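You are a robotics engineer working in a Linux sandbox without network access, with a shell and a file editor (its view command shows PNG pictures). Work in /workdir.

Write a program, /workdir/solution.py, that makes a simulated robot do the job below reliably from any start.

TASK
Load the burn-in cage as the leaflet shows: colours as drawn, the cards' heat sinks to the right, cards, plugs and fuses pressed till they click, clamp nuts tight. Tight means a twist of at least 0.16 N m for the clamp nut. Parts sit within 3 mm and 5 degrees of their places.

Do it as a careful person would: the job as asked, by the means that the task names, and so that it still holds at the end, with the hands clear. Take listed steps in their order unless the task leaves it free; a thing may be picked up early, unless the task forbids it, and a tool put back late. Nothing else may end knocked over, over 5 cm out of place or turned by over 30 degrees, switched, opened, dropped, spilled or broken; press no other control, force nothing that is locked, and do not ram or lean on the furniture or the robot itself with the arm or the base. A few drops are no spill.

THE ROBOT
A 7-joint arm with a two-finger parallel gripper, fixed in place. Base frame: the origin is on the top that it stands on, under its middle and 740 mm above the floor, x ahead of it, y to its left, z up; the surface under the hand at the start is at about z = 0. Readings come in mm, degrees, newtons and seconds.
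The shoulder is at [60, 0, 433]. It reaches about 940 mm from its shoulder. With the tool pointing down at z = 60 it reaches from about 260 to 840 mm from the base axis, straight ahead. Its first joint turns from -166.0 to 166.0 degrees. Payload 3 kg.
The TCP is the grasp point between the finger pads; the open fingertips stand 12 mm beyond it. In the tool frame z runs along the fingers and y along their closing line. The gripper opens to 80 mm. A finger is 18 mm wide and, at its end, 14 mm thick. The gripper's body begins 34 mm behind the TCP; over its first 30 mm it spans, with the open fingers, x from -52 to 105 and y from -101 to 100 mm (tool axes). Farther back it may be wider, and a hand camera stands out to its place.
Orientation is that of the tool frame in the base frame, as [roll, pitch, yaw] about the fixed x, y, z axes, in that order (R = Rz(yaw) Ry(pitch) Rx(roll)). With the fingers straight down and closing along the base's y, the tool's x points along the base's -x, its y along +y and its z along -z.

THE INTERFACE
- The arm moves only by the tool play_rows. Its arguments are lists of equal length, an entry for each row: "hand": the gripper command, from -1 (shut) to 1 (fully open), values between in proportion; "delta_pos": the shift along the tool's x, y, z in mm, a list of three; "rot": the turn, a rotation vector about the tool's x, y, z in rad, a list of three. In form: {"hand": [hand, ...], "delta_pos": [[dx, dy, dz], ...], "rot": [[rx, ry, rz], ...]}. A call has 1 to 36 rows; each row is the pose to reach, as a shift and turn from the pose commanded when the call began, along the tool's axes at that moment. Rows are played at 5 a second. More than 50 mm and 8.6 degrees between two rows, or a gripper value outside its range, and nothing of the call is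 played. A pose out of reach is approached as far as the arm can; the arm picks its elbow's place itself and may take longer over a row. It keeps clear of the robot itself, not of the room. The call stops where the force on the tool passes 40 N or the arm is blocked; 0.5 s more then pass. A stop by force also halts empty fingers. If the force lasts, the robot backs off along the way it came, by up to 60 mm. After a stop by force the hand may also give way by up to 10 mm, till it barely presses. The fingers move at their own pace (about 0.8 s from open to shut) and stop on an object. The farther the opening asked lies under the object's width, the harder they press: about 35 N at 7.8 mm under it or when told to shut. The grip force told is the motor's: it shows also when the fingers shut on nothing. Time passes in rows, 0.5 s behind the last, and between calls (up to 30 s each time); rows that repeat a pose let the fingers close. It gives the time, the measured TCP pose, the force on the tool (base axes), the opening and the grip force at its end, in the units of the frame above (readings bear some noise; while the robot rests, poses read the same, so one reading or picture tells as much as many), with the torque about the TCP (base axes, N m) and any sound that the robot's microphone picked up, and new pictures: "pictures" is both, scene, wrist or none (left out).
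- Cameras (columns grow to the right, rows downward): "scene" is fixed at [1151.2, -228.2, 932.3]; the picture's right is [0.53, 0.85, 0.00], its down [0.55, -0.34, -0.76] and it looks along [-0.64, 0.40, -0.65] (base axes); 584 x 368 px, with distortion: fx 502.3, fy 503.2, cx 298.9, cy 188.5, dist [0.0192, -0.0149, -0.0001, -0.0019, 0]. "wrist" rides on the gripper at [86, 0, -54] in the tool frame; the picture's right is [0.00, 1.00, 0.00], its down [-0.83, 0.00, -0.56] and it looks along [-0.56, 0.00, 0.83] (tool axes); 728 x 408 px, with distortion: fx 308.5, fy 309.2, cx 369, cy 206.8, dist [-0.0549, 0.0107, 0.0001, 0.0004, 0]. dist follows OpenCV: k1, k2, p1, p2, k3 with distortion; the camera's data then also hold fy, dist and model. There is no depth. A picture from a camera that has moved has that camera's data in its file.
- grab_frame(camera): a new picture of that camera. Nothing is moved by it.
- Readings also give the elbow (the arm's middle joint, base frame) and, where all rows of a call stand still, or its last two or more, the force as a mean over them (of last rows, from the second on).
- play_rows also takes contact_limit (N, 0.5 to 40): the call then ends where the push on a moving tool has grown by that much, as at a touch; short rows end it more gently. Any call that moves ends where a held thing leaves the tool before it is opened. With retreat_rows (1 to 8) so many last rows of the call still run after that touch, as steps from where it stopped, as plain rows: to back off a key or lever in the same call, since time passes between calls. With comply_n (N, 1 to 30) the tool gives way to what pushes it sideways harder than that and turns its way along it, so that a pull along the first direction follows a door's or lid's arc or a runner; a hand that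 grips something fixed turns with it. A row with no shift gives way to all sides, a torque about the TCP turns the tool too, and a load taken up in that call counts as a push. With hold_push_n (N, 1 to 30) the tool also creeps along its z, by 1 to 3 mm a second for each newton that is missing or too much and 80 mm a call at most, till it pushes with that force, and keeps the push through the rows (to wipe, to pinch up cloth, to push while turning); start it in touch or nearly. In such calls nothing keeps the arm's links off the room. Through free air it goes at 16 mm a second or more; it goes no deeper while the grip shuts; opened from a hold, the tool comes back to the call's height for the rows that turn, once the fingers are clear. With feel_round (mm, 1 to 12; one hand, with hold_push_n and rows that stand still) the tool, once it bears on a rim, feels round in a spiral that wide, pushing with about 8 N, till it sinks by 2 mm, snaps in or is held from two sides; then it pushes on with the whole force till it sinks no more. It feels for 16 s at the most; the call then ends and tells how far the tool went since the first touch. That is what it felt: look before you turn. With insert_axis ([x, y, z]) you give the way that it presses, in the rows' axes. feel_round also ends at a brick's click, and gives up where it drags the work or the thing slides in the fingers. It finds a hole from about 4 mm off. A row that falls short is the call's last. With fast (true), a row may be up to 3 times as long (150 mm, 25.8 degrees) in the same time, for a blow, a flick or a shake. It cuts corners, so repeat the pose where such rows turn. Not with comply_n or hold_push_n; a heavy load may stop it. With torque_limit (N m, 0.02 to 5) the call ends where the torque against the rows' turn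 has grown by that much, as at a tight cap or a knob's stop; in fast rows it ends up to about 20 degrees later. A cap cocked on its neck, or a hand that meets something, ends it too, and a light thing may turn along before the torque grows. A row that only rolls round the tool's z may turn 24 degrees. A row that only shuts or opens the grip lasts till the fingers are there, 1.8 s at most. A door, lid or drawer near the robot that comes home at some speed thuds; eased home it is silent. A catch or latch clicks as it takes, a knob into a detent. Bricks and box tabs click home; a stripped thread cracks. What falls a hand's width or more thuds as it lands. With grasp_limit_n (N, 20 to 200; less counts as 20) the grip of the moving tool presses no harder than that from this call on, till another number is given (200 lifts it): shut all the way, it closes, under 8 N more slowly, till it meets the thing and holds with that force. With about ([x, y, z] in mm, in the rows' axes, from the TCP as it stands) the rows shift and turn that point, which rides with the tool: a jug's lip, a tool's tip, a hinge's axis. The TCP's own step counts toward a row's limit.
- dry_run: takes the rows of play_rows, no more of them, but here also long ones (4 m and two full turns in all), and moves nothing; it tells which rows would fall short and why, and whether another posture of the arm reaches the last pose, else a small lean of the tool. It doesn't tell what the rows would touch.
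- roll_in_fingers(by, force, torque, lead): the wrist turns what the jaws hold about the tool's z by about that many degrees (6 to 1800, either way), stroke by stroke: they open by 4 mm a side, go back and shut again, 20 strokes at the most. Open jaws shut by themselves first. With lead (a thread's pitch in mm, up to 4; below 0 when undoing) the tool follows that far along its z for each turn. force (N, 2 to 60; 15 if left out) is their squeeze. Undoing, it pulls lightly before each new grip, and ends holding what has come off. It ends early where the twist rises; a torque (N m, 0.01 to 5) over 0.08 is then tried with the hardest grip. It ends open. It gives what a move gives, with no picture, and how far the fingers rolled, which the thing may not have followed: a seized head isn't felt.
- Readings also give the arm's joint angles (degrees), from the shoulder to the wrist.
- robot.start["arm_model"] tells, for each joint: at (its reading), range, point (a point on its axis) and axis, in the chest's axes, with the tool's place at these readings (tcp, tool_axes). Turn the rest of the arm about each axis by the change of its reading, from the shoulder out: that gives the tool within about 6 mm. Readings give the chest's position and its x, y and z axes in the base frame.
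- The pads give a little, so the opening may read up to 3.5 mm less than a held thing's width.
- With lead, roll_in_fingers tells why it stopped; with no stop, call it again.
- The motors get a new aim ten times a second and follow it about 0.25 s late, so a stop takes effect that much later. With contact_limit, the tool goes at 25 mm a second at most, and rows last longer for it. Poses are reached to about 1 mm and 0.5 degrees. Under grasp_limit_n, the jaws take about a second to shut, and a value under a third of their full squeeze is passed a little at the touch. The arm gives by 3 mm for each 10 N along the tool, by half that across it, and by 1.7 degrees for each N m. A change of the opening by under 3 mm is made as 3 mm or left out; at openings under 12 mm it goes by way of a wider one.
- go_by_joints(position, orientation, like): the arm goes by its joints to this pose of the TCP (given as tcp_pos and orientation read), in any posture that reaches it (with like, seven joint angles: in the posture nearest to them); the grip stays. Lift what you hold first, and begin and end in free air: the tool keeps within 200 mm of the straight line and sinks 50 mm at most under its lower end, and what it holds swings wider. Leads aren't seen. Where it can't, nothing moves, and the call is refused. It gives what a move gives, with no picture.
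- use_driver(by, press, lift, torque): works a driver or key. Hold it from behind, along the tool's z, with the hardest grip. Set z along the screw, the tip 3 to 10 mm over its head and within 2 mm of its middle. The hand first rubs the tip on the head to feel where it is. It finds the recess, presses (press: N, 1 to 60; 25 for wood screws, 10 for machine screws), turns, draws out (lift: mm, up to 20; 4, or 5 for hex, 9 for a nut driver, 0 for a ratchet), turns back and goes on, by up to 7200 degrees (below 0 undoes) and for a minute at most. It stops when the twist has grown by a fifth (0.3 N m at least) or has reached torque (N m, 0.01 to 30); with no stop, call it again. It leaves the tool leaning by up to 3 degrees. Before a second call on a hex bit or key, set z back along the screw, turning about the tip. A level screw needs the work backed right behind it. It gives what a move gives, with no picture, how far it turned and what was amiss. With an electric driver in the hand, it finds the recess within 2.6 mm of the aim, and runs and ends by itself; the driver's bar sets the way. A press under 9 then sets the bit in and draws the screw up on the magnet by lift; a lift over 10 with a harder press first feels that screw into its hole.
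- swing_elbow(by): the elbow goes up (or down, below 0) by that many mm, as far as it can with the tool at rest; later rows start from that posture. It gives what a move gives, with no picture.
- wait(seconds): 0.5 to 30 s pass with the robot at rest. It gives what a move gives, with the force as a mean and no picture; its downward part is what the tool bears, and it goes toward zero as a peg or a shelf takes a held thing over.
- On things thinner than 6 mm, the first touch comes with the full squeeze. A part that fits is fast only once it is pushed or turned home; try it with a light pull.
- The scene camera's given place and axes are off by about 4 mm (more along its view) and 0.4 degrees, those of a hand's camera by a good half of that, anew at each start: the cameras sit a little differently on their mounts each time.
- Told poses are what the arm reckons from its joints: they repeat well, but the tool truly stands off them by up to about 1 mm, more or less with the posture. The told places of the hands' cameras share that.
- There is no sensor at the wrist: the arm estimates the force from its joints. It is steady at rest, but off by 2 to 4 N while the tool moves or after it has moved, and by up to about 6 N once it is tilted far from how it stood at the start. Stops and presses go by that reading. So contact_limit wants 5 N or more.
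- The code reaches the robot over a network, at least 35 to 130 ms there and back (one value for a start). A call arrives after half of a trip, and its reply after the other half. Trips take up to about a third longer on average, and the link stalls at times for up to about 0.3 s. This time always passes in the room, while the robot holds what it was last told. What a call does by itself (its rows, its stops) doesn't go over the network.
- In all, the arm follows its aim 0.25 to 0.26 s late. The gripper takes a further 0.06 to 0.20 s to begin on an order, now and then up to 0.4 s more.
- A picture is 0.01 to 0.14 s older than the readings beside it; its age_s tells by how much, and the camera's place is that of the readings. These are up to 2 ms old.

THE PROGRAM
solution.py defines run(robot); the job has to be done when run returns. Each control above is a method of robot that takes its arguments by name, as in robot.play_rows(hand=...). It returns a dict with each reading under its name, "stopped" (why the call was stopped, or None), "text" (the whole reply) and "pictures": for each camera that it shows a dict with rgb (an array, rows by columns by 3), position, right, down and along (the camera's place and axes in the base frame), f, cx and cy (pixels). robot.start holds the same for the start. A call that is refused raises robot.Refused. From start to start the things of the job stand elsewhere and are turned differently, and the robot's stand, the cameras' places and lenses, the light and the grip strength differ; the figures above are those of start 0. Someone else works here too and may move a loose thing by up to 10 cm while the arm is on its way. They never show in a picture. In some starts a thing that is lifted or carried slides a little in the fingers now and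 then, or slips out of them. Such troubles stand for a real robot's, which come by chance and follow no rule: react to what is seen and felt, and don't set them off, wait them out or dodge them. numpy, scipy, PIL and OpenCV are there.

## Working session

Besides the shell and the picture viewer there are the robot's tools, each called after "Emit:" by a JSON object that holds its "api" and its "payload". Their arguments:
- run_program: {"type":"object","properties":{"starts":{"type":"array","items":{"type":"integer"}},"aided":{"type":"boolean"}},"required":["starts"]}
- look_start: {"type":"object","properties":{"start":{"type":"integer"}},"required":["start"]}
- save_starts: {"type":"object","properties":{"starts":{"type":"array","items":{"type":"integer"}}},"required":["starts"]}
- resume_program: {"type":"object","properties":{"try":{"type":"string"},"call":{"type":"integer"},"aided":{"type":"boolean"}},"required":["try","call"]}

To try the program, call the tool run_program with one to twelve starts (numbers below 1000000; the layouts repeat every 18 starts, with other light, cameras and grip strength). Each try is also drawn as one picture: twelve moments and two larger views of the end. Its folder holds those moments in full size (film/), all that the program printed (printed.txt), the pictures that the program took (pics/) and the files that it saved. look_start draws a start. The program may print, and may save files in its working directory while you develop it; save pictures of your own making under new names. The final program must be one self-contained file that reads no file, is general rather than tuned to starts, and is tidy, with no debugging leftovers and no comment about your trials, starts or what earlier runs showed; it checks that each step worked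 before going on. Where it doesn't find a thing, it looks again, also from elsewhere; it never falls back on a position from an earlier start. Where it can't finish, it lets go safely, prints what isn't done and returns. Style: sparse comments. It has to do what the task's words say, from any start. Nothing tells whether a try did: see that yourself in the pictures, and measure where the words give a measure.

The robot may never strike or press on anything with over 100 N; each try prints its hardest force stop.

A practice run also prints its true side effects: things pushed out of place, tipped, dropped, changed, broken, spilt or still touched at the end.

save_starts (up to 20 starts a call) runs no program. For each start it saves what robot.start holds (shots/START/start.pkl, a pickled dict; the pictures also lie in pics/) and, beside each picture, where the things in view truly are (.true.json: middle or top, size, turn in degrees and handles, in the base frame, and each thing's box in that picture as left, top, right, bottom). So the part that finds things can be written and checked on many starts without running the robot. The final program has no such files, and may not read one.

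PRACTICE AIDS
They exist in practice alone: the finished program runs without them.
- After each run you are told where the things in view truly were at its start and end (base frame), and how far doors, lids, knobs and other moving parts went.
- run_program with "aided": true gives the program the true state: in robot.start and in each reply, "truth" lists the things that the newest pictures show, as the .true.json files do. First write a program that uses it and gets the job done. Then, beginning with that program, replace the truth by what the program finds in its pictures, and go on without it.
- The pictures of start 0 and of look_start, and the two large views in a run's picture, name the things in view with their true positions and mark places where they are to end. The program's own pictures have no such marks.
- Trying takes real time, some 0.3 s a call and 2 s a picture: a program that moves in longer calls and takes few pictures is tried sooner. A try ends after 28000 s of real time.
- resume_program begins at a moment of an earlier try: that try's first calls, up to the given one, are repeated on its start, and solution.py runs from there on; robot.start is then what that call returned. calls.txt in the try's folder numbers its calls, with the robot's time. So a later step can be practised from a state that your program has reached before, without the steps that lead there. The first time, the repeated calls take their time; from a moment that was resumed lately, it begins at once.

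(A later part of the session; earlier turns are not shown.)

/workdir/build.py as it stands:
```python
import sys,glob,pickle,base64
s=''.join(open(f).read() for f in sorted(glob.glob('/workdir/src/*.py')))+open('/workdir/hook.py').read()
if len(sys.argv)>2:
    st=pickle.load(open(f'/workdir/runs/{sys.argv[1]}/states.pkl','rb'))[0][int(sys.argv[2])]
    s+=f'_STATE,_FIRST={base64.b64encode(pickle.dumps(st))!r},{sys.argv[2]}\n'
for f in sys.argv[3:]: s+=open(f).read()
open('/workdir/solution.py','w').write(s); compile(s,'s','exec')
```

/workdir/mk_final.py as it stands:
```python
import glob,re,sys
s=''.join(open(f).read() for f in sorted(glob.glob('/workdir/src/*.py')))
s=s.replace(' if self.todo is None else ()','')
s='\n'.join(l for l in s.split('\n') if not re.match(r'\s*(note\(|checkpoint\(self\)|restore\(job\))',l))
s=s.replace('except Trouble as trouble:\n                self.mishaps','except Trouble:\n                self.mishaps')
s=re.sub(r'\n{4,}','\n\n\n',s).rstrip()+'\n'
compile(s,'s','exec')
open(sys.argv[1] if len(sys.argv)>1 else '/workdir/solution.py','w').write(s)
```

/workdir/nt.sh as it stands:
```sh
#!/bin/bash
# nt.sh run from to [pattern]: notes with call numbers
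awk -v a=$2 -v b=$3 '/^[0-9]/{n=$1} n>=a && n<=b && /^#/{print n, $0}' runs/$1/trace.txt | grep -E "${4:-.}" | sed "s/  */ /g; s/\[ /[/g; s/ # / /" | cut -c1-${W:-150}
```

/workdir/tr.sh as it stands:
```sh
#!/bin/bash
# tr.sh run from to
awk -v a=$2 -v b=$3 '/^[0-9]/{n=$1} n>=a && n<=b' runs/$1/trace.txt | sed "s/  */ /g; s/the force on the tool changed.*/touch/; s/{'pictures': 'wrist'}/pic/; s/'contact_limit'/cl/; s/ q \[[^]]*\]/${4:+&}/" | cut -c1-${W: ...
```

Emit:
{"api": "run_program", "payload": {"starts": [247,250], "aided": true}}

```text
start 247: the program ran to its end; ended at 384 s after 223 calls; force stops 0; side effects: none; picture: runs/028_start247/film.png
truly, at the start (base frame, mm): card guide middle [97.0, 383.0, 33.0], turned 0.0 degrees; card guide middle [97.0, 439.0, 33.0], turned 180.0 degrees; hold-down bar middle [615.0, 357.0, 20.0], turned 0.0 degrees; red driver card middle [110.0, 305.0, 50.0], turned 0.0 degrees; red load plug middle [561.0, 178.0, 16.0], turned -97.0 degrees; blue driver card middle [2.0, 305.0, 50.0], turned 0.0 degrees; blue load plug middle [630.0, 277.0, 23.0], turned 0.0 degrees; yellow driver card middle [146.0, 305.0, 50.0], turned 0.0 degrees; yellow load plug middle [519.0, 177.0, 16.0], turned -109.0 degrees; yellow driver card middle [38.0, 305.0, 50.0], turned 0.0 degrees; yellow load plug middle [580.0, 277.0, 23.0], turned 0.0 degrees; red driver card middle [182.0, 305.0, 50.0], turned 0.0 degrees; red load plug middle [524.0, 314.0, 16.0], turned 75.0 degrees; blue driver card middle [74.0, 305.0, 50.0], turned 0.0 degrees; blue load plug middle [624.0, 240.0, 16.0], turned 134.0 degrees; cartridge fuse middle [729.0, 194.0, 13.0], turned -165.0 degrees
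truly, at the end (base frame, mm): card guide middle [97.0, 383.0, 33.0], turned 0.0 degrees; card guide middle [97.0, 439.0, 33.0], turned 180.0 degrees; hold-down bar middle [354.0, 324.0, 119.0], turned 180.0 degrees; red driver card middle [110.0, 305.0, 50.0], turned 0.0 degrees; red load plug middle [561.0, 179.0, 16.0], turned -106.0 degrees; blue driver card middle [2.0, 305.0, 50.0], turned 0.0 degrees; blue load plug middle [630.0, 277.0, 23.0], turned 0.0 degrees; yellow driver card middle [146.0, 305.0, 50.0], turned 0.0 degrees; yellow load plug middle [519.0, 179.0, 16.0], turned -110.0 degrees; yellow driver card middle [38.0, 305.0, 50.0], turned 0.0 degrees; yellow load plug middle [580.0, 277.0, 23.0], turned 0.0 degrees; red driver card middle [182.0, 305.0, 50.0], turned 0.0 degrees; red load plug middle [524.0, 314.0, 16.0], turned 76.0 degrees; blue driver card middle [74.0, 305.0, 50.0], turned 0.0 degrees; blue load plug middle [624.0, 240.0, 16.0], turned 136.0 degrees; cartridge fuse middle [729.0, 194.0, 13.0], turned -165.0 degrees
! 48 the bar slipped out of the fingers
! 88 the bar slipped out of the fingers
! 131 the bar slipped out of the fingers
edge grip 171
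The cage is loaded.
calls 223 cpu 77 MB 439

start 250: the program ran to its end; ended at 330 s after 183 calls; force stops 0; side effects: none; picture: runs/028_start250/film.png
truly, at the start (base frame, mm): card guide middle [753.0, 267.0, 33.0], turned 180.0 degrees; card guide middle [753.0, 211.0, 33.0], turned 0.0 degrees; hold-down bar middle [235.0, 293.0, 20.0], turned -180.0 degrees; red driver card middle [740.0, 345.0, 50.0], turned 180.0 degrees; red load plug middle [268.0, 468.0, 16.0], turned 80.0 degrees; blue driver card middle [848.0, 345.0, 50.0], turned 180.0 degrees; blue load plug middle [240.0, 341.0, 16.0], turned 12.0 degrees; yellow driver card middle [704.0, 345.0, 50.0], turned 180.0 degrees; yellow load plug middle [320.0, 435.0, 23.0], turned -180.0 degrees; yellow driver card middle [812.0, 345.0, 50.0], turned 180.0 degrees; yellow load plug middle [270.0, 373.0, 23.0], turned -180.0 degrees; red driver card middle [668.0, 345.0, 50.0], turned 180.0 degrees; red load plug middle [320.0, 373.0, 23.0], turned -180.0 degrees; blue driver card middle [776.0, 345.0, 50.0], turned 180.0 degrees; blue load plug middle [220.0, 435.0, 23.0], turned -180.0 degrees; cartridge fuse middle [107.0, 429.0, 13.0], turned 156.0 degrees
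truly, at the end (base frame, mm): card guide middle [753.0, 267.0, 33.0], turned 180.0 degrees; card guide middle [753.0, 211.0, 33.0], turned 0.0 degrees; hold-down bar middle [495.0, 326.0, 119.0], turned 0.0 degrees; red driver card middle [740.0, 345.0, 50.0], turned 180.0 degrees; red load plug middle [268.0, 468.0, 16.0], turned 80.0 degrees; blue driver card middle [848.0, 345.0, 50.0], turned 180.0 degrees; blue load plug middle [240.0, 341.0, 16.0], turned 13.0 degrees; yellow driver card middle [704.0, 345.0, 50.0], turned 180.0 degrees; yellow load plug middle [320.0, 435.0, 23.0], turned 180.0 degrees; yellow driver card middle [812.0, 345.0, 50.0], turned 180.0 degrees; yellow load plug middle [270.0, 373.0, 23.0], turned 180.0 degrees; red driver card middle [668.0, 345.0, 50.0], turned 180.0 degrees; red load plug middle [320.0, 373.0, 23.0], turned 180.0 degrees; blue driver card middle [776.0, 345.0, 50.0], turned 180.0 degrees; blue load plug middle [220.0, 435.0, 23.0], turned 180.0 degrees; cartridge fuse middle [107.0, 429.0, 13.0], turned 156.0 degrees
! 51 the bar slipped out of the fingers
! 92 the bar slipped out of the fingers
! 133 the bar slipped out of the fingers
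The cage is loaded.
calls 183 cpu 62 MB 438
```

```bash
cd /workdir; W=150 ./tr.sh 028_start247 165 182 | cut -c1-150; W=150 ./nt.sh 028_start247 183 223 | cut -c1-150|head; W=150 ./nt.sh 028_start250 50 183 "stock|move"| cut -c1-50
```

```text
165 go_b t291 [203.5 -68.7 125.4] F [2. 1. 1.] o 79.6 
166 go_b t293 [ 250.9 -135.6 94. ] F [ 1. -1. 1.] o 79.6 
167 play t294 [ 250.1 -135.4 94.7] F [ 1. -0. 0.] o 49.5 pic 
 T hold-down bar [ 250.5 -136.5 9. ] 3 90
# sight bar [ 250.32 -136.11 8.99] [0.56 0.02] 0.93
168 play t296 [ 250.5 -136. 50.3] F [ 1. -0. -0.] o 17.5 pic 
 T hold-down bar [ 250.5 -136.5 9. ] 3 90
# sight bar [ 250.12 -136.1 9. ] [0.2 0.03] 0.89
169 play t298 [ 250.1 -135.8 24.6] F [ 1. -1. 1.] o 17.5 {cl: 7} 
170 play t299 [ 250.2 -135.8 24.6] F [ 1. -1. 1.] o 7.1 
171 play t300 [ 249.7 -136.4 80.5] F [ 1. -0. -1.] o 7.1 
172 go_b t303 [ 256.5 -164. 95.6] F [ 1. -0. 0.] o 7.1 
173 go_b t305 [ 269.9 -169.4 120.5] F [1. 1. 1.] o 7.1 
174 go_b t306 [ 270. -169.1 70.4] F [ 1. -0. 2.] o 7.1 
175 play t307 [ 269.9 -169.3 70.4] F [ 1. -0. 1.] o 7.1 pic 
 T hold-down bar [ 270.5 -162.5 57. ] 180 118
# hold bar [-0. -0.03] 0.0 0.98
176 play t308 [ 270.4 -169.4 34.7] F [-0. 0. 0.] o 7.1 
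177 play t310 [ 270.6 -169.3 23.2] F [-0. 1. 1.] o 7.1 {cl: 5} stopped in row 9: touch
# set down [ 0.63 0.01 -0.18]
178 play t311 [ 270.7 -169.3 23.2] F [-0. 0. 2.] o 18.2 
179 play t313 [ 270.5 -191. 62.7] F [ 0. -0. -0.] o 18.2 
180 go_b t315 [ 270.8 -190.8 112.7] F [ 1. -0. 2.] o 18.2 
181 go_b t317 [140.8 3.4 170.8] F [0. 0. 0.] o 18.2 
182 go_b t318 [-45.3 97.4 218.7] F [ 1. -0. 2.] o 18.2 
204 stock 19 bb[271,-169,4]0.60
204 CHECKPOINT 204 step 18
204 move bar 0 [271, -169, 13] yaw1 lean0/-0 w18+10 c0.0 [0, 37, 128] yaw-0 lean-0/0 w18+10 c0.0
207 sight bar [270.24 -169.03 3.98] [0.62 0.14] 0.9
208 sight bar [270.87 -169.11 3.98] [0.64 0.03] 0.87
215 hold bar [0. 0.08] -0.1 0.86
215 board [0.29 -0.08 0. ] -0.02 0.94
216 hold bar [-0. 0.02] -0.1 0.92
216 board [0.2 -0.47 -0.04] -0.04 0.94
218 set in bar [-0.42 0.12 -0.29]
80 stock 19 bb[251,103,12]0.86
80 move bar 0 [251, 103, 21] yaw0 lean0/-0 w18+10 
121 stock 19 bb[251,142,12]0.87
121 move bar 0 [251, 142, 21] yaw176 lean0/-0 w18+
163 stock 19 bb[249,140,12]0.87
163 move bar 0 [249, 140, 21] yaw177 lean0/-0 w18+
```

```bash
cd /workdir && cp -r src src_bak8 && python3 build.py && python3 lint.py | grep -v "^unused [a-z0-9_]* in"; tail -3 solution.py | cut -c1-100
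```

```text
undefined self in top
unused globals ['PIN_Z', 'card_kind', 'plug_kind']
unused attrs []
    finally:
        _SPY.f.close(); _pickle.dump((_SPY.states, _SPY.bases), open('states.pkl', 'wb')); print('ca
_STATE, _FIRST = None, 0
```

Emit:
{"api": "run_program", "payload": {"starts": [258,259,260,261,262,263,264,265,266], "aided": false}}

```text
start 258: the program ran to its end; ended at 1465 s after 656 calls; force stops 0; side effects: none; picture: runs/029_start258/film.png
truly, at the start (base frame, mm): card guide middle [97.0, 383.0, 33.0], turned 0.0 degrees; card guide middle [97.0, 439.0, 33.0], turned 180.0 degrees; hold-down bar middle [615.0, 357.0, 20.0], turned 0.0 degrees; red driver card middle [110.0, 305.0, 50.0], turned 0.0 degrees; red load plug middle [565.0, 249.0, 16.0], turned -53.0 degrees; blue driver card middle [2.0, 305.0, 50.0], turned 0.0 degrees; blue load plug middle [657.0, 315.0, 16.0], turned 91.0 degrees; yellow driver card middle [146.0, 305.0, 50.0], turned 0.0 degrees; yellow load plug middle [530.0, 215.0, 23.0], turned 0.0 degrees; yellow driver card middle [38.0, 305.0, 50.0], turned 0.0 degrees; yellow load plug middle [603.0, 312.0, 16.0], turned -84.0 degrees; red driver card middle [182.0, 305.0, 50.0], turned 0.0 degrees; red load plug middle [530.0, 277.0, 23.0], turned 0.0 degrees; blue driver card middle [74.0, 305.0, 50.0], turned 0.0 degrees; blue load plug middle [649.0, 211.0, 16.0], turned 136.0 degrees; cartridge fuse middle [707.0, 238.0, 13.0], turned 27.0 degrees
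truly, at the end (base frame, mm): card guide middle [355.0, 366.0, 57.0], turned -180.0 degrees; card guide middle [355.0, 281.0, 57.0], turned 0.0 degrees; hold-down bar middle [355.0, 323.0, 119.0], turned -180.0 degrees; red driver card middle [405.0, 325.0, 74.0], turned 0.0 degrees; red load plug middle [403.0, 247.0, 50.0], turned -180.0 degrees; blue driver card middle [309.0, 324.0, 74.0], turned 0.0 degrees; blue load plug middle [435.0, 247.0, 50.0], turned 0.0 degrees; yellow driver card middle [373.0, 325.0, 74.0], turned 0.0 degrees; yellow load plug middle [339.0, 246.0, 50.0], turned 0.0 degrees; yellow driver card middle [341.0, 325.0, 74.0], turned 0.0 degrees; yellow load plug middle [371.0, 247.0, 50.0], turned 0.0 degrees; red driver card middle [277.0, 324.0, 74.0], turned 0.0 degrees; red load plug middle [275.0, 246.0, 50.0], turned -180.0 degrees; blue driver card middle [436.0, 324.0, 74.0], turned 0.0 degrees; blue load plug middle [307.0, 246.0, 50.0], turned 0.0 degrees; cartridge fuse middle [401.0, 212.0, 41.0], turned 0.0 degrees
! 542 no nut lay where it could be gripped
! 587 no nut lay where it could be gripped
The cage is loaded.
calls 656 cpu 166 MB 407

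start 259: the program ran to its end; ended at 1326 s after 581 calls; force stops 1, the hardest at 40 N; side effects: none; picture: runs/029_start259/film.png
truly, at the start (base frame, mm): card guide middle [-3.0, 383.0, 33.0], turned 0.0 degrees; card guide middle [-3.0, 439.0, 33.0], turned 180.0 degrees; hold-down bar middle [515.0, 357.0, 20.0], turned 0.0 degrees; red driver card middle [10.0, 305.0, 50.0], turned 0.0 degrees; red load plug middle [492.0, 223.0, 16.0], turned -51.0 degrees; blue driver card middle [-98.0, 305.0, 50.0], turned 0.0 degrees; blue load plug middle [534.0, 252.0, 16.0], turned -122.0 degrees; yellow driver card middle [46.0, 305.0, 50.0], turned 0.0 degrees; yellow load plug middle [450.0, 178.0, 16.0], turned -78.0 degrees; yellow driver card middle [-62.0, 305.0, 50.0], turned 0.0 degrees; yellow load plug middle [483.0, 286.0, 16.0], turned 139.0 degrees; red driver card middle [82.0, 305.0, 50.0], turned 0.0 degrees; red load plug middle [415.0, 283.0, 16.0], turned 35.0 degrees; blue driver card middle [-26.0, 305.0, 50.0], turned 0.0 degrees; blue load plug middle [565.0, 186.0, 16.0], turned -94.0 degrees; cartridge fuse middle [639.0, 178.0, 13.0], turned -168.0 degrees
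truly, at the end (base frame, mm): card guide middle [256.0, 366.0, 57.0], turned 180.0 degrees; card guide middle [255.0, 281.0, 57.0], turned 0.0 degrees; hold-down bar middle [254.0, 324.0, 119.0], turned -180.0 degrees; red driver card middle [176.0, 324.0, 74.0], turned 0.0 degrees; red load plug middle [303.0, 246.0, 50.0], turned 0.0 degrees; blue driver card middle [337.0, 324.0, 74.0], turned 0.0 degrees; blue load plug middle [207.0, 246.0, 50.0], turned 0.0 degrees; yellow driver card middle [240.0, 324.0, 74.0], turned 0.0 degrees; yellow load plug middle [239.0, 246.0, 50.0], turned 0.0 degrees; yellow driver card middle [273.0, 324.0, 74.0], turned 0.0 degrees; yellow load plug middle [271.0, 246.0, 50.0], turned 180.0 degrees; red driver card middle [305.0, 324.0, 74.0], turned 0.0 degrees; blue driver card middle [208.0, 324.0, 74.0], turned 0.0 degrees; blue load plug middle [335.0, 246.0, 50.0], turned 0.0 degrees; cartridge fuse middle [210.0, 211.0, 41.0], turned 180.0 degrees; cartridge fuse middle [301.0, 211.0, 41.0], turned 0.0 degrees
The cage is loaded.
calls 581 cpu 114 MB 412

start 260: the program ran to its end; ended at 1403 s after 594 calls; force stops 0; side effects: none; picture: runs/029_start260/film.png
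truly, at the start (base frame, mm): card guide middle [753.0, 267.0, 33.0], turned 180.0 degrees; card guide middle [753.0, 211.0, 33.0], turned 0.0 degrees; hold-down bar middle [235.0, 293.0, 20.0], turned -180.0 degrees; red driver card middle [740.0, 345.0, 50.0], turned -180.0 degrees; red load plug middle [241.0, 483.0, 13.0], turned 90.0 degrees; blue driver card middle [848.0, 345.0, 50.0], turned -180.0 degrees; blue load plug middle [220.0, 373.0, 23.0], turned -180.0 degrees; yellow driver card middle [704.0, 345.0, 50.0], turned -180.0 degrees; yellow load plug middle [286.0, 418.0, 16.0], turned 15.0 degrees; yellow driver card middle [812.0, 345.0, 50.0], turned -180.0 degrees; yellow load plug middle [270.0, 373.0, 23.0], turned -180.0 degrees; red driver card middle [668.0, 345.0, 50.0], turned -180.0 degrees; red load plug middle [308.0, 360.0, 16.0], turned -179.0 degrees; blue driver card middle [776.0, 345.0, 50.0], turned -180.0 degrees; blue load plug middle [200.0, 416.0, 16.0], turned 127.0 degrees; cartridge fuse middle [150.0, 532.0, 5.0], turned -11.0 degrees
truly, at the end (base frame, mm): card guide middle [496.0, 284.0, 57.0], turned 0.0 degrees; card guide middle [496.0, 368.0, 57.0], turned -180.0 degrees; hold-down bar middle [496.0, 326.0, 119.0], turned -179.0 degrees; red driver card middle [575.0, 327.0, 74.0], turned -180.0 degrees; red load plug middle [575.0, 403.0, 50.0], turned 0.0 degrees; blue driver card middle [414.0, 327.0, 74.0], turned -180.0 degrees; blue load plug middle [543.0, 403.0, 50.0], turned -180.0 degrees; yellow driver card middle [511.0, 326.0, 74.0], turned -180.0 degrees; yellow load plug middle [479.0, 403.0, 50.0], turned 0.0 degrees; yellow driver card middle [478.0, 327.0, 74.0], turned -180.0 degrees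; yellow load plug middle [511.0, 403.0, 50.0], turned -180.0 degrees; red driver card middle [446.0, 325.0, 75.0], turned 180.0 degrees; red load plug middle [447.0, 403.0, 50.0], turned -180.0 degrees; blue driver card middle [543.0, 327.0, 74.0], turned -180.0 degrees; blue load plug middle [415.0, 403.0, 50.0], turned -180.0 degrees; cartridge fuse middle [541.0, 438.0, 41.0], turned 0.0 degrees
! 232 the blue plug was not gripped well
! 500 the bar slipped out of the fingers
The cage is loaded.
calls 594 cpu 155 MB 441

start 261: the program ran to its end; ended at 1507 s after 649 calls; force stops 0; side effects: none; picture: runs/029_start261/film.png
truly, at the start (base frame, mm): card guide middle [721.0, -344.0, 33.0], turned 135.0 degrees; card guide middle [682.0, -383.0, 33.0], turned -45.0 degrees; hold-down bar middle [373.0, 41.0, 20.0], turned 135.0 degrees; red driver card middle [767.0, -280.0, 50.0], turned 135.0 degrees; red load plug middle [487.0, 97.0, 16.0], turned 96.0 degrees; blue driver card middle [844.0, -356.0, 50.0], turned 135.0 degrees; blue load plug middle [419.0, 108.0, 23.0], turned 135.0 degrees; yellow driver card middle [742.0, -254.0, 50.0], turned 135.0 degrees; yellow load plug middle [523.0, 70.0, 16.0], turned 69.0 degrees; yellow driver card middle [818.0, -331.0, 50.0], turned 135.0 degrees; yellow load plug middle [455.0, 73.0, 23.0], turned 135.0 degrees; red driver card middle [717.0, -229.0, 50.0], turned 135.0 degrees; red load plug middle [490.0, 37.0, 23.0], turned 135.0 degrees; blue driver card middle [793.0, -305.0, 50.0], turned 135.0 degrees; blue load plug middle [465.0, 175.0, 16.0], turned -48.0 degrees; cartridge fuse middle [413.0, 245.0, 13.0], turned 49.0 degrees
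truly, at the end (base frame, mm): card guide middle [551.0, -150.0, 57.0], turned -45.0 degrees; card guide middle [611.0, -90.0, 57.0], turned 135.0 degrees; hold-down bar middle [582.0, -120.0, 119.0], turned 135.0 degrees; red driver card middle [637.0, -175.0, 74.0], turned 135.0 degrees; red load plug middle [601.0, -31.0, 50.0], turned 135.0 degrees; blue driver card middle [524.0, -61.0, 74.0], turned 135.0 degrees; blue load plug middle [669.0, -99.0, 50.0], turned 135.0 degrees; yellow driver card middle [592.0, -130.0, 74.0], turned 135.0 degrees; yellow load plug middle [624.0, -54.0, 50.0], turned 135.0 degrees; yellow driver card middle [569.0, -107.0, 74.0], turned 135.0 degrees; yellow load plug middle [646.0, -77.0, 50.0], turned 135.0 degrees; red driver card middle [547.0, -85.0, 74.0], turned 135.0 degrees; red load plug middle [692.0, -122.0, 50.0], turned 135.0 degrees; blue driver card middle [615.0, -153.0, 74.0], turned 135.0 degrees; blue load plug middle [579.0, -9.0, 50.0], turned -45.0 degrees; cartridge fuse middle [692.0, -73.0, 42.0], turned 135.0 degrees
! 46 the guide slipped out of the fingers
! 173 the yellow card slipped out of the fingers
The cage is loaded.
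calls 649 cpu 161 MB 412

start 262: the program ran to its end; ended at 1274 s after 538 calls; force stops 0; side effects: none; picture: runs/029_start262/film.png
truly, at the start (base frame, mm): card guide middle [97.0, 383.0, 33.0], turned 0.0 degrees; card guide middle [97.0, 439.0, 33.0], turned 180.0 degrees; hold-down bar middle [615.0, 357.0, 20.0], turned 0.0 degrees; red driver card middle [110.0, 305.0, 50.0], turned 0.0 degrees; red load plug middle [606.0, 211.0, 16.0], turned -145.0 degrees; blue driver card middle [2.0, 305.0, 50.0], turned 0.0 degrees; blue load plug middle [630.0, 277.0, 23.0], turned 0.0 degrees; yellow driver card middle [146.0, 305.0, 50.0], turned 0.0 degrees; yellow load plug middle [515.0, 203.0, 16.0], turned 169.0 degrees; yellow driver card middle [38.0, 305.0, 50.0], turned 0.0 degrees; yellow load plug middle [586.0, 297.0, 16.0], turned -156.0 degrees; red driver card middle [182.0, 305.0, 50.0], turned 0.0 degrees; red load plug middle [542.0, 321.0, 16.0], turned -41.0 degrees; blue driver card middle [74.0, 305.0, 50.0], turned 0.0 degrees; blue load plug middle [648.0, 193.0, 16.0], turned -117.0 degrees; cartridge fuse middle [732.0, 151.0, 5.0], turned -156.0 degrees
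truly, at the end (base frame, mm): card guide middle [355.0, 366.0, 57.0], turned 180.0 degrees; card guide middle [355.0, 281.0, 57.0], turned 0.0 degrees; hold-down bar middle [355.0, 323.0, 119.0], turned -180.0 degrees; red driver card middle [404.0, 323.0, 74.0], turned -1.0 degrees; red load plug middle [275.0, 246.0, 50.0], turned -180.0 degrees; blue driver card middle [308.0, 324.0, 74.0], turned -1.0 degrees; blue load plug middle [307.0, 246.0, 50.0], turned 0.0 degrees; yellow driver card middle [373.0, 324.0, 74.0], turned 0.0 degrees; yellow load plug middle [339.0, 246.0, 50.0], turned 180.0 degrees; yellow driver card middle [341.0, 324.0, 74.0], turned -1.0 degrees; yellow load plug middle [371.0, 246.0, 50.0], turned -180.0 degrees; red driver card middle [276.0, 324.0, 74.0], turned 0.0 degrees; red load plug middle [403.0, 246.0, 50.0], turned 0.0 degrees; blue driver card middle [437.0, 324.0, 74.0], turned 0.0 degrees; blue load plug middle [435.0, 246.0, 50.0], turned 0.0 degrees; cartridge fuse middle [310.0, 211.0, 41.0], turned 180.0 degrees
The cage is loaded.
calls 538 cpu 128 MB 407

start 263: the program ran to its end; ended at 1327 s after 586 calls; force stops 0; side effects: none; picture: runs/029_start263/film.png
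truly, at the start (base frame, mm): card guide middle [269.0, 273.0, 33.0], turned -45.0 degrees; card guide middle [308.0, 313.0, 33.0], turned 135.0 degrees; hold-down bar middle [617.0, -112.0, 20.0], turned -45.0 degrees; red driver card middle [222.0, 209.0, 50.0], turned -45.0 degrees; red load plug middle [438.0, -212.0, 12.0], turned -135.0 degrees; blue driver card middle [146.0, 285.0, 50.0], turned -45.0 degrees; blue load plug middle [571.0, -179.0, 23.0], turned -45.0 degrees; yellow driver card middle [248.0, 183.0, 50.0], turned -45.0 degrees; yellow load plug middle [445.0, -151.0, 16.0], turned -8.0 degrees; yellow driver card middle [172.0, 260.0, 50.0], turned -45.0 degrees; yellow load plug middle [535.0, -144.0, 23.0], turned -45.0 degrees; red driver card middle [273.0, 158.0, 50.0], turned -45.0 degrees; red load plug middle [501.0, -76.0, 16.0], turned -87.0 degrees; blue driver card middle [197.0, 234.0, 50.0], turned -45.0 degrees; blue load plug middle [489.0, -265.0, 8.0], turned -56.0 degrees; cartridge fuse middle [646.0, -304.0, 5.0], turned 7.0 degrees
truly, at the end (base frame, mm): card guide middle [439.0, 78.0, 57.0], turned 135.0 degrees; card guide middle [379.0, 18.0, 57.0], turned -45.0 degrees; hold-down bar middle [408.0, 49.0, 119.0], turned -45.0 degrees; red load plug middle [298.0, 51.0, 50.0], turned -45.0 degrees; blue load plug middle [321.0, 28.0, 50.0], turned 135.0 degrees; yellow driver card middle [422.0, 36.0, 74.0], turned -45.0 degrees; yellow load plug middle [366.0, -17.0, 50.0], turned -45.0 degrees; yellow load plug middle [343.0, 6.0, 50.0], turned -45.0 degrees; red driver card middle [444.0, 13.0, 74.0], turned -45.0 degrees; red load plug middle [388.0, -40.0, 50.0], turned 135.0 degrees; blue driver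 card middle [468.0, -9.0, 74.0], turned -45.0 degrees; blue load plug middle [411.0, -63.0, 50.0], turned -45.0 degrees; cartridge fuse middle [298.0, 1.0, 41.0], turned -45.0 degrees; cartridge fuse middle [362.0, -63.0, 41.0], turned 135.0 degrees; clamp nut middle [485.0, -28.0, 130.0], turned 159.0 degrees; cage base middle [383.0, 22.0, 69.0], turned -45.0 degrees
! 354 the red plug was not gripped well
The cage is loaded.
calls 586 cpu 127 MB 422

start 264: the program ran to its end; ended at 1257 s after 547 calls; force stops 1, the hardest at 40 N; side effects: none; picture: runs/029_start264/film.png
truly, at the start (base frame, mm): card guide middle [-3.0, 383.0, 33.0], turned 0.0 degrees; card guide middle [-3.0, 439.0, 33.0], turned 180.0 degrees; hold-down bar middle [515.0, 357.0, 20.0], turned 0.0 degrees; red driver card middle [10.0, 305.0, 50.0], turned 0.0 degrees; red load plug middle [457.0, 160.0, 12.0], turned -102.0 degrees; blue driver card middle [-98.0, 305.0, 50.0], turned 0.0 degrees; blue load plug middle [530.0, 277.0, 23.0], turned 0.0 degrees; yellow driver card middle [46.0, 305.0, 50.0], turned 0.0 degrees; yellow load plug middle [361.0, 160.0, 12.0], turned -90.0 degrees; yellow driver card middle [-62.0, 305.0, 50.0], turned 0.0 degrees; yellow load plug middle [479.0, 215.0, 16.0], turned -53.0 degrees; red driver card middle [82.0, 305.0, 50.0], turned 0.0 degrees; red load plug middle [430.0, 277.0, 23.0], turned 0.0 degrees; blue driver card middle [-26.0, 305.0, 50.0], turned 0.0 degrees; blue load plug middle [530.0, 185.0, 16.0], turned -93.0 degrees; cartridge fuse middle [632.0, 179.0, 13.0], turned -47.0 degrees
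truly, at the end (base frame, mm): card guide middle [256.0, 366.0, 57.0], turned 180.0 degrees; card guide middle [255.0, 282.0, 57.0], turned 0.0 degrees; hold-down bar middle [255.0, 323.0, 119.0], turned 180.0 degrees; red driver card middle [176.0, 325.0, 74.0], turned 0.0 degrees; red load plug middle [303.0, 246.0, 50.0], turned 0.0 degrees; blue driver card middle [337.0, 324.0, 74.0], turned 0.0 degrees; blue load plug middle [207.0, 246.0, 50.0], turned 180.0 degrees; yellow driver card middle [240.0, 325.0, 74.0], turned 0.0 degrees; yellow load plug middle [271.0, 246.0, 50.0], turned 0.0 degrees; yellow driver card middle [273.0, 324.0, 74.0], turned 0.0 degrees; yellow load plug middle [239.0, 246.0, 50.0], turned 180.0 degrees; red driver card middle [305.0, 324.0, 74.0], turned 0.0 degrees; red load plug middle [175.0, 246.0, 50.0], turned 0.0 degrees; blue driver card middle [208.0, 325.0, 74.0], turned 0.0 degrees; blue load plug middle [335.0, 246.0, 50.0], turned 0.0 degrees; cartridge fuse middle [210.0, 211.0, 41.0], turned 0.0 degrees
The cage is loaded.
calls 547 cpu 115 MB 409

start 265: the program ran to its end; ended at 1330 s after 536 calls; force stops 0; side effects: none; picture: runs/029_start265/film.png
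truly, at the start (base frame, mm): card guide middle [97.0, 383.0, 33.0], turned 0.0 degrees; card guide middle [97.0, 439.0, 33.0], turned -180.0 degrees; hold-down bar middle [615.0, 357.0, 20.0], turned 0.0 degrees; red driver card middle [110.0, 305.0, 50.0], turned 0.0 degrees; red load plug middle [561.0, 178.0, 16.0], turned -97.0 degrees; blue driver card middle [2.0, 305.0, 50.0], turned 0.0 degrees; blue load plug middle [630.0, 277.0, 23.0], turned 0.0 degrees; yellow driver card middle [146.0, 305.0, 50.0], turned 0.0 degrees; yellow load plug middle [519.0, 177.0, 16.0], turned -109.0 degrees; yellow driver card middle [38.0, 305.0, 50.0], turned 0.0 degrees; yellow load plug middle [580.0, 277.0, 23.0], turned 0.0 degrees; red driver card middle [182.0, 305.0, 50.0], turned 0.0 degrees; red load plug middle [524.0, 314.0, 16.0], turned 75.0 degrees; blue driver card middle [74.0, 305.0, 50.0], turned 0.0 degrees; blue load plug middle [624.0, 240.0, 16.0], turned 134.0 degrees; cartridge fuse middle [729.0, 194.0, 13.0], turned -165.0 degrees
truly, at the end (base frame, mm): card guide middle [355.0, 366.0, 57.0], turned 180.0 degrees; card guide middle [355.0, 282.0, 57.0], turned 0.0 degrees; hold-down bar middle [355.0, 324.0, 119.0], turned 180.0 degrees; red driver card middle [405.0, 325.0, 74.0], turned 0.0 degrees; red load plug middle [275.0, 247.0, 50.0], turned 0.0 degrees; blue driver card middle [309.0, 325.0, 74.0], turned 0.0 degrees; blue load plug middle [307.0, 247.0, 50.0], turned 0.0 degrees; yellow driver card middle [372.0, 325.0, 74.0], turned 0.0 degrees; yellow load plug middle [371.0, 247.0, 50.0], turned -180.0 degrees; yellow driver card middle [341.0, 324.0, 74.0], turned 0.0 degrees; yellow load plug middle [339.0, 247.0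, 50.0], turned 0.0 degrees; red driver card middle [277.0, 325.0, 74.0], turned 0.0 degrees; red load plug middle [403.0, 247.0, 50.0], turned 180.0 degrees; blue driver card middle [436.0, 324.0, 74.0], turned 0.0 degrees; blue load plug middle [435.0, 247.0, 50.0], turned 0.0 degrees; cartridge fuse middle [311.0, 212.0, 41.0], turned 0.0 degrees
The cage is loaded.
calls 536 cpu 136 MB 410

start 266: the program ran to its end; ended at 1348 s after 581 calls; force stops 0; side effects: none; picture: runs/029_start266/film.png
truly, at the start (base frame, mm): card guide middle [703.0, 217.0, 33.0], turned -180.0 degrees; card guide middle [703.0, 161.0, 33.0], turned 0.0 degrees; hold-down bar middle [185.0, 243.0, 20.0], turned -180.0 degrees; red driver card middle [690.0, 295.0, 50.0], turned -180.0 degrees; red load plug middle [193.0, 381.0, 16.0], turned 63.0 degrees; blue driver card middle [798.0, 295.0, 50.0], turned -180.0 degrees; blue load plug middle [170.0, 323.0, 23.0], turned -180.0 degrees; yellow driver card middle [654.0, 295.0, 50.0], turned -180.0 degrees; yellow load plug middle [291.0, 372.0, 16.0], turned 77.0 degrees; yellow driver card middle [762.0, 295.0, 50.0], turned -180.0 degrees; yellow load plug middle [210.0, 300.0, 16.0], turned -166.0 degrees; red driver card middle [618.0, 295.0, 50.0], turned -180.0 degrees; red load plug middle [270.0, 323.0, 23.0], turned -180.0 degrees; blue driver card middle [726.0, 295.0, 50.0], turned -180.0 degrees; blue load plug middle [174.0, 433.0, 13.0], turned 90.0 degrees; cartridge fuse middle [143.0, 362.0, 13.0], turned 93.0 degrees
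truly, at the end (base frame, mm): card guide middle [445.0, 233.0, 57.0], turned 0.0 degrees; card guide middle [445.0, 318.0, 57.0], turned -180.0 degrees; hold-down bar middle [445.0, 276.0, 119.0], turned -180.0 degrees; red driver card middle [524.0, 276.0, 74.0], turned -180.0 degrees; red load plug middle [397.0, 353.0, 50.0], turned -180.0 degrees; blue driver card middle [364.0, 277.0, 74.0], turned -180.0 degrees; blue load plug middle [493.0, 353.0, 50.0], turned -180.0 degrees; yellow driver card middle [428.0, 275.0, 75.0], turned -180.0 degrees; yellow load plug middle [461.0, 353.0, 50.0], turned -180.0 degrees; yellow driver card middle [460.0, 277.0, 74.0], turned 180.0 degrees; yellow load plug middle [429.0, 353.0, 50.0], turned 0.0 degrees; red driver card middle [396.0, 277.0, 74.0], turned -180.0 degrees; red load plug middle [525.0, 353.0, 50.0], turned 180.0 degrees; blue driver card middle [492.0, 277.0, 74.0], turned 180.0 degrees; blue load plug middle [365.0, 353.0, 50.0], turned 0.0 degrees; cartridge fuse middle [490.0, 388.0, 41.0], turned 0.0 degrees
! 378 the blue plug was not gripped well
The cage is loaded.
calls 581 cpu 135 MB 428
```

```bash
cd /workdir && python3 mk_final.py && wc -l solution.py && grep -n "note\|checkpoint\|restore\|truth\|open(" solution.py; awk 'length>140' solution.py | head; python3 lint.py | grep -v "^unused [a-z0-9_]* in"; python3 -c "import ast;ast.parse(open('solution.py').read());print('ok')"; md5sum solution.py; cp solution.py final_v1.py; for s in 259 264; do grep -m1 -n "passed its limit" runs/029_start$s/trace.txt | cut -c1-250; done
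```

```text
2283 solution.py
undefined self in top
unused globals ['run', 'card_kind', 'PIN_Z', 'plug_kind']
unused attrs []
ok
a12e2b07788f9559ae82ad63277dc6ef  solution.py
690:471 play t868 [-44.7 -73.9  58.8] F [-0. -1.  1.] o 0.0 q [ 58  30   0 166   6  -8  -8] {'contact_limit': 32} heard: snap; stops so far: 1, the hardest at 40 N; stopped in row 8: the force on the tool passed its limit at 40 N (the readings are fr
675:462 play t832 [-44.7 -74.1  58.5] F [2. 0. 3.] o 0.2 q [ 58  30  -1 166   4  -8  -6] {'contact_limit': 32} heard: snap; stops so far: 1, the hardest at 40 N; stopped in row 9: the force on the tool passed its limit at 40 N (the readings are from 
```

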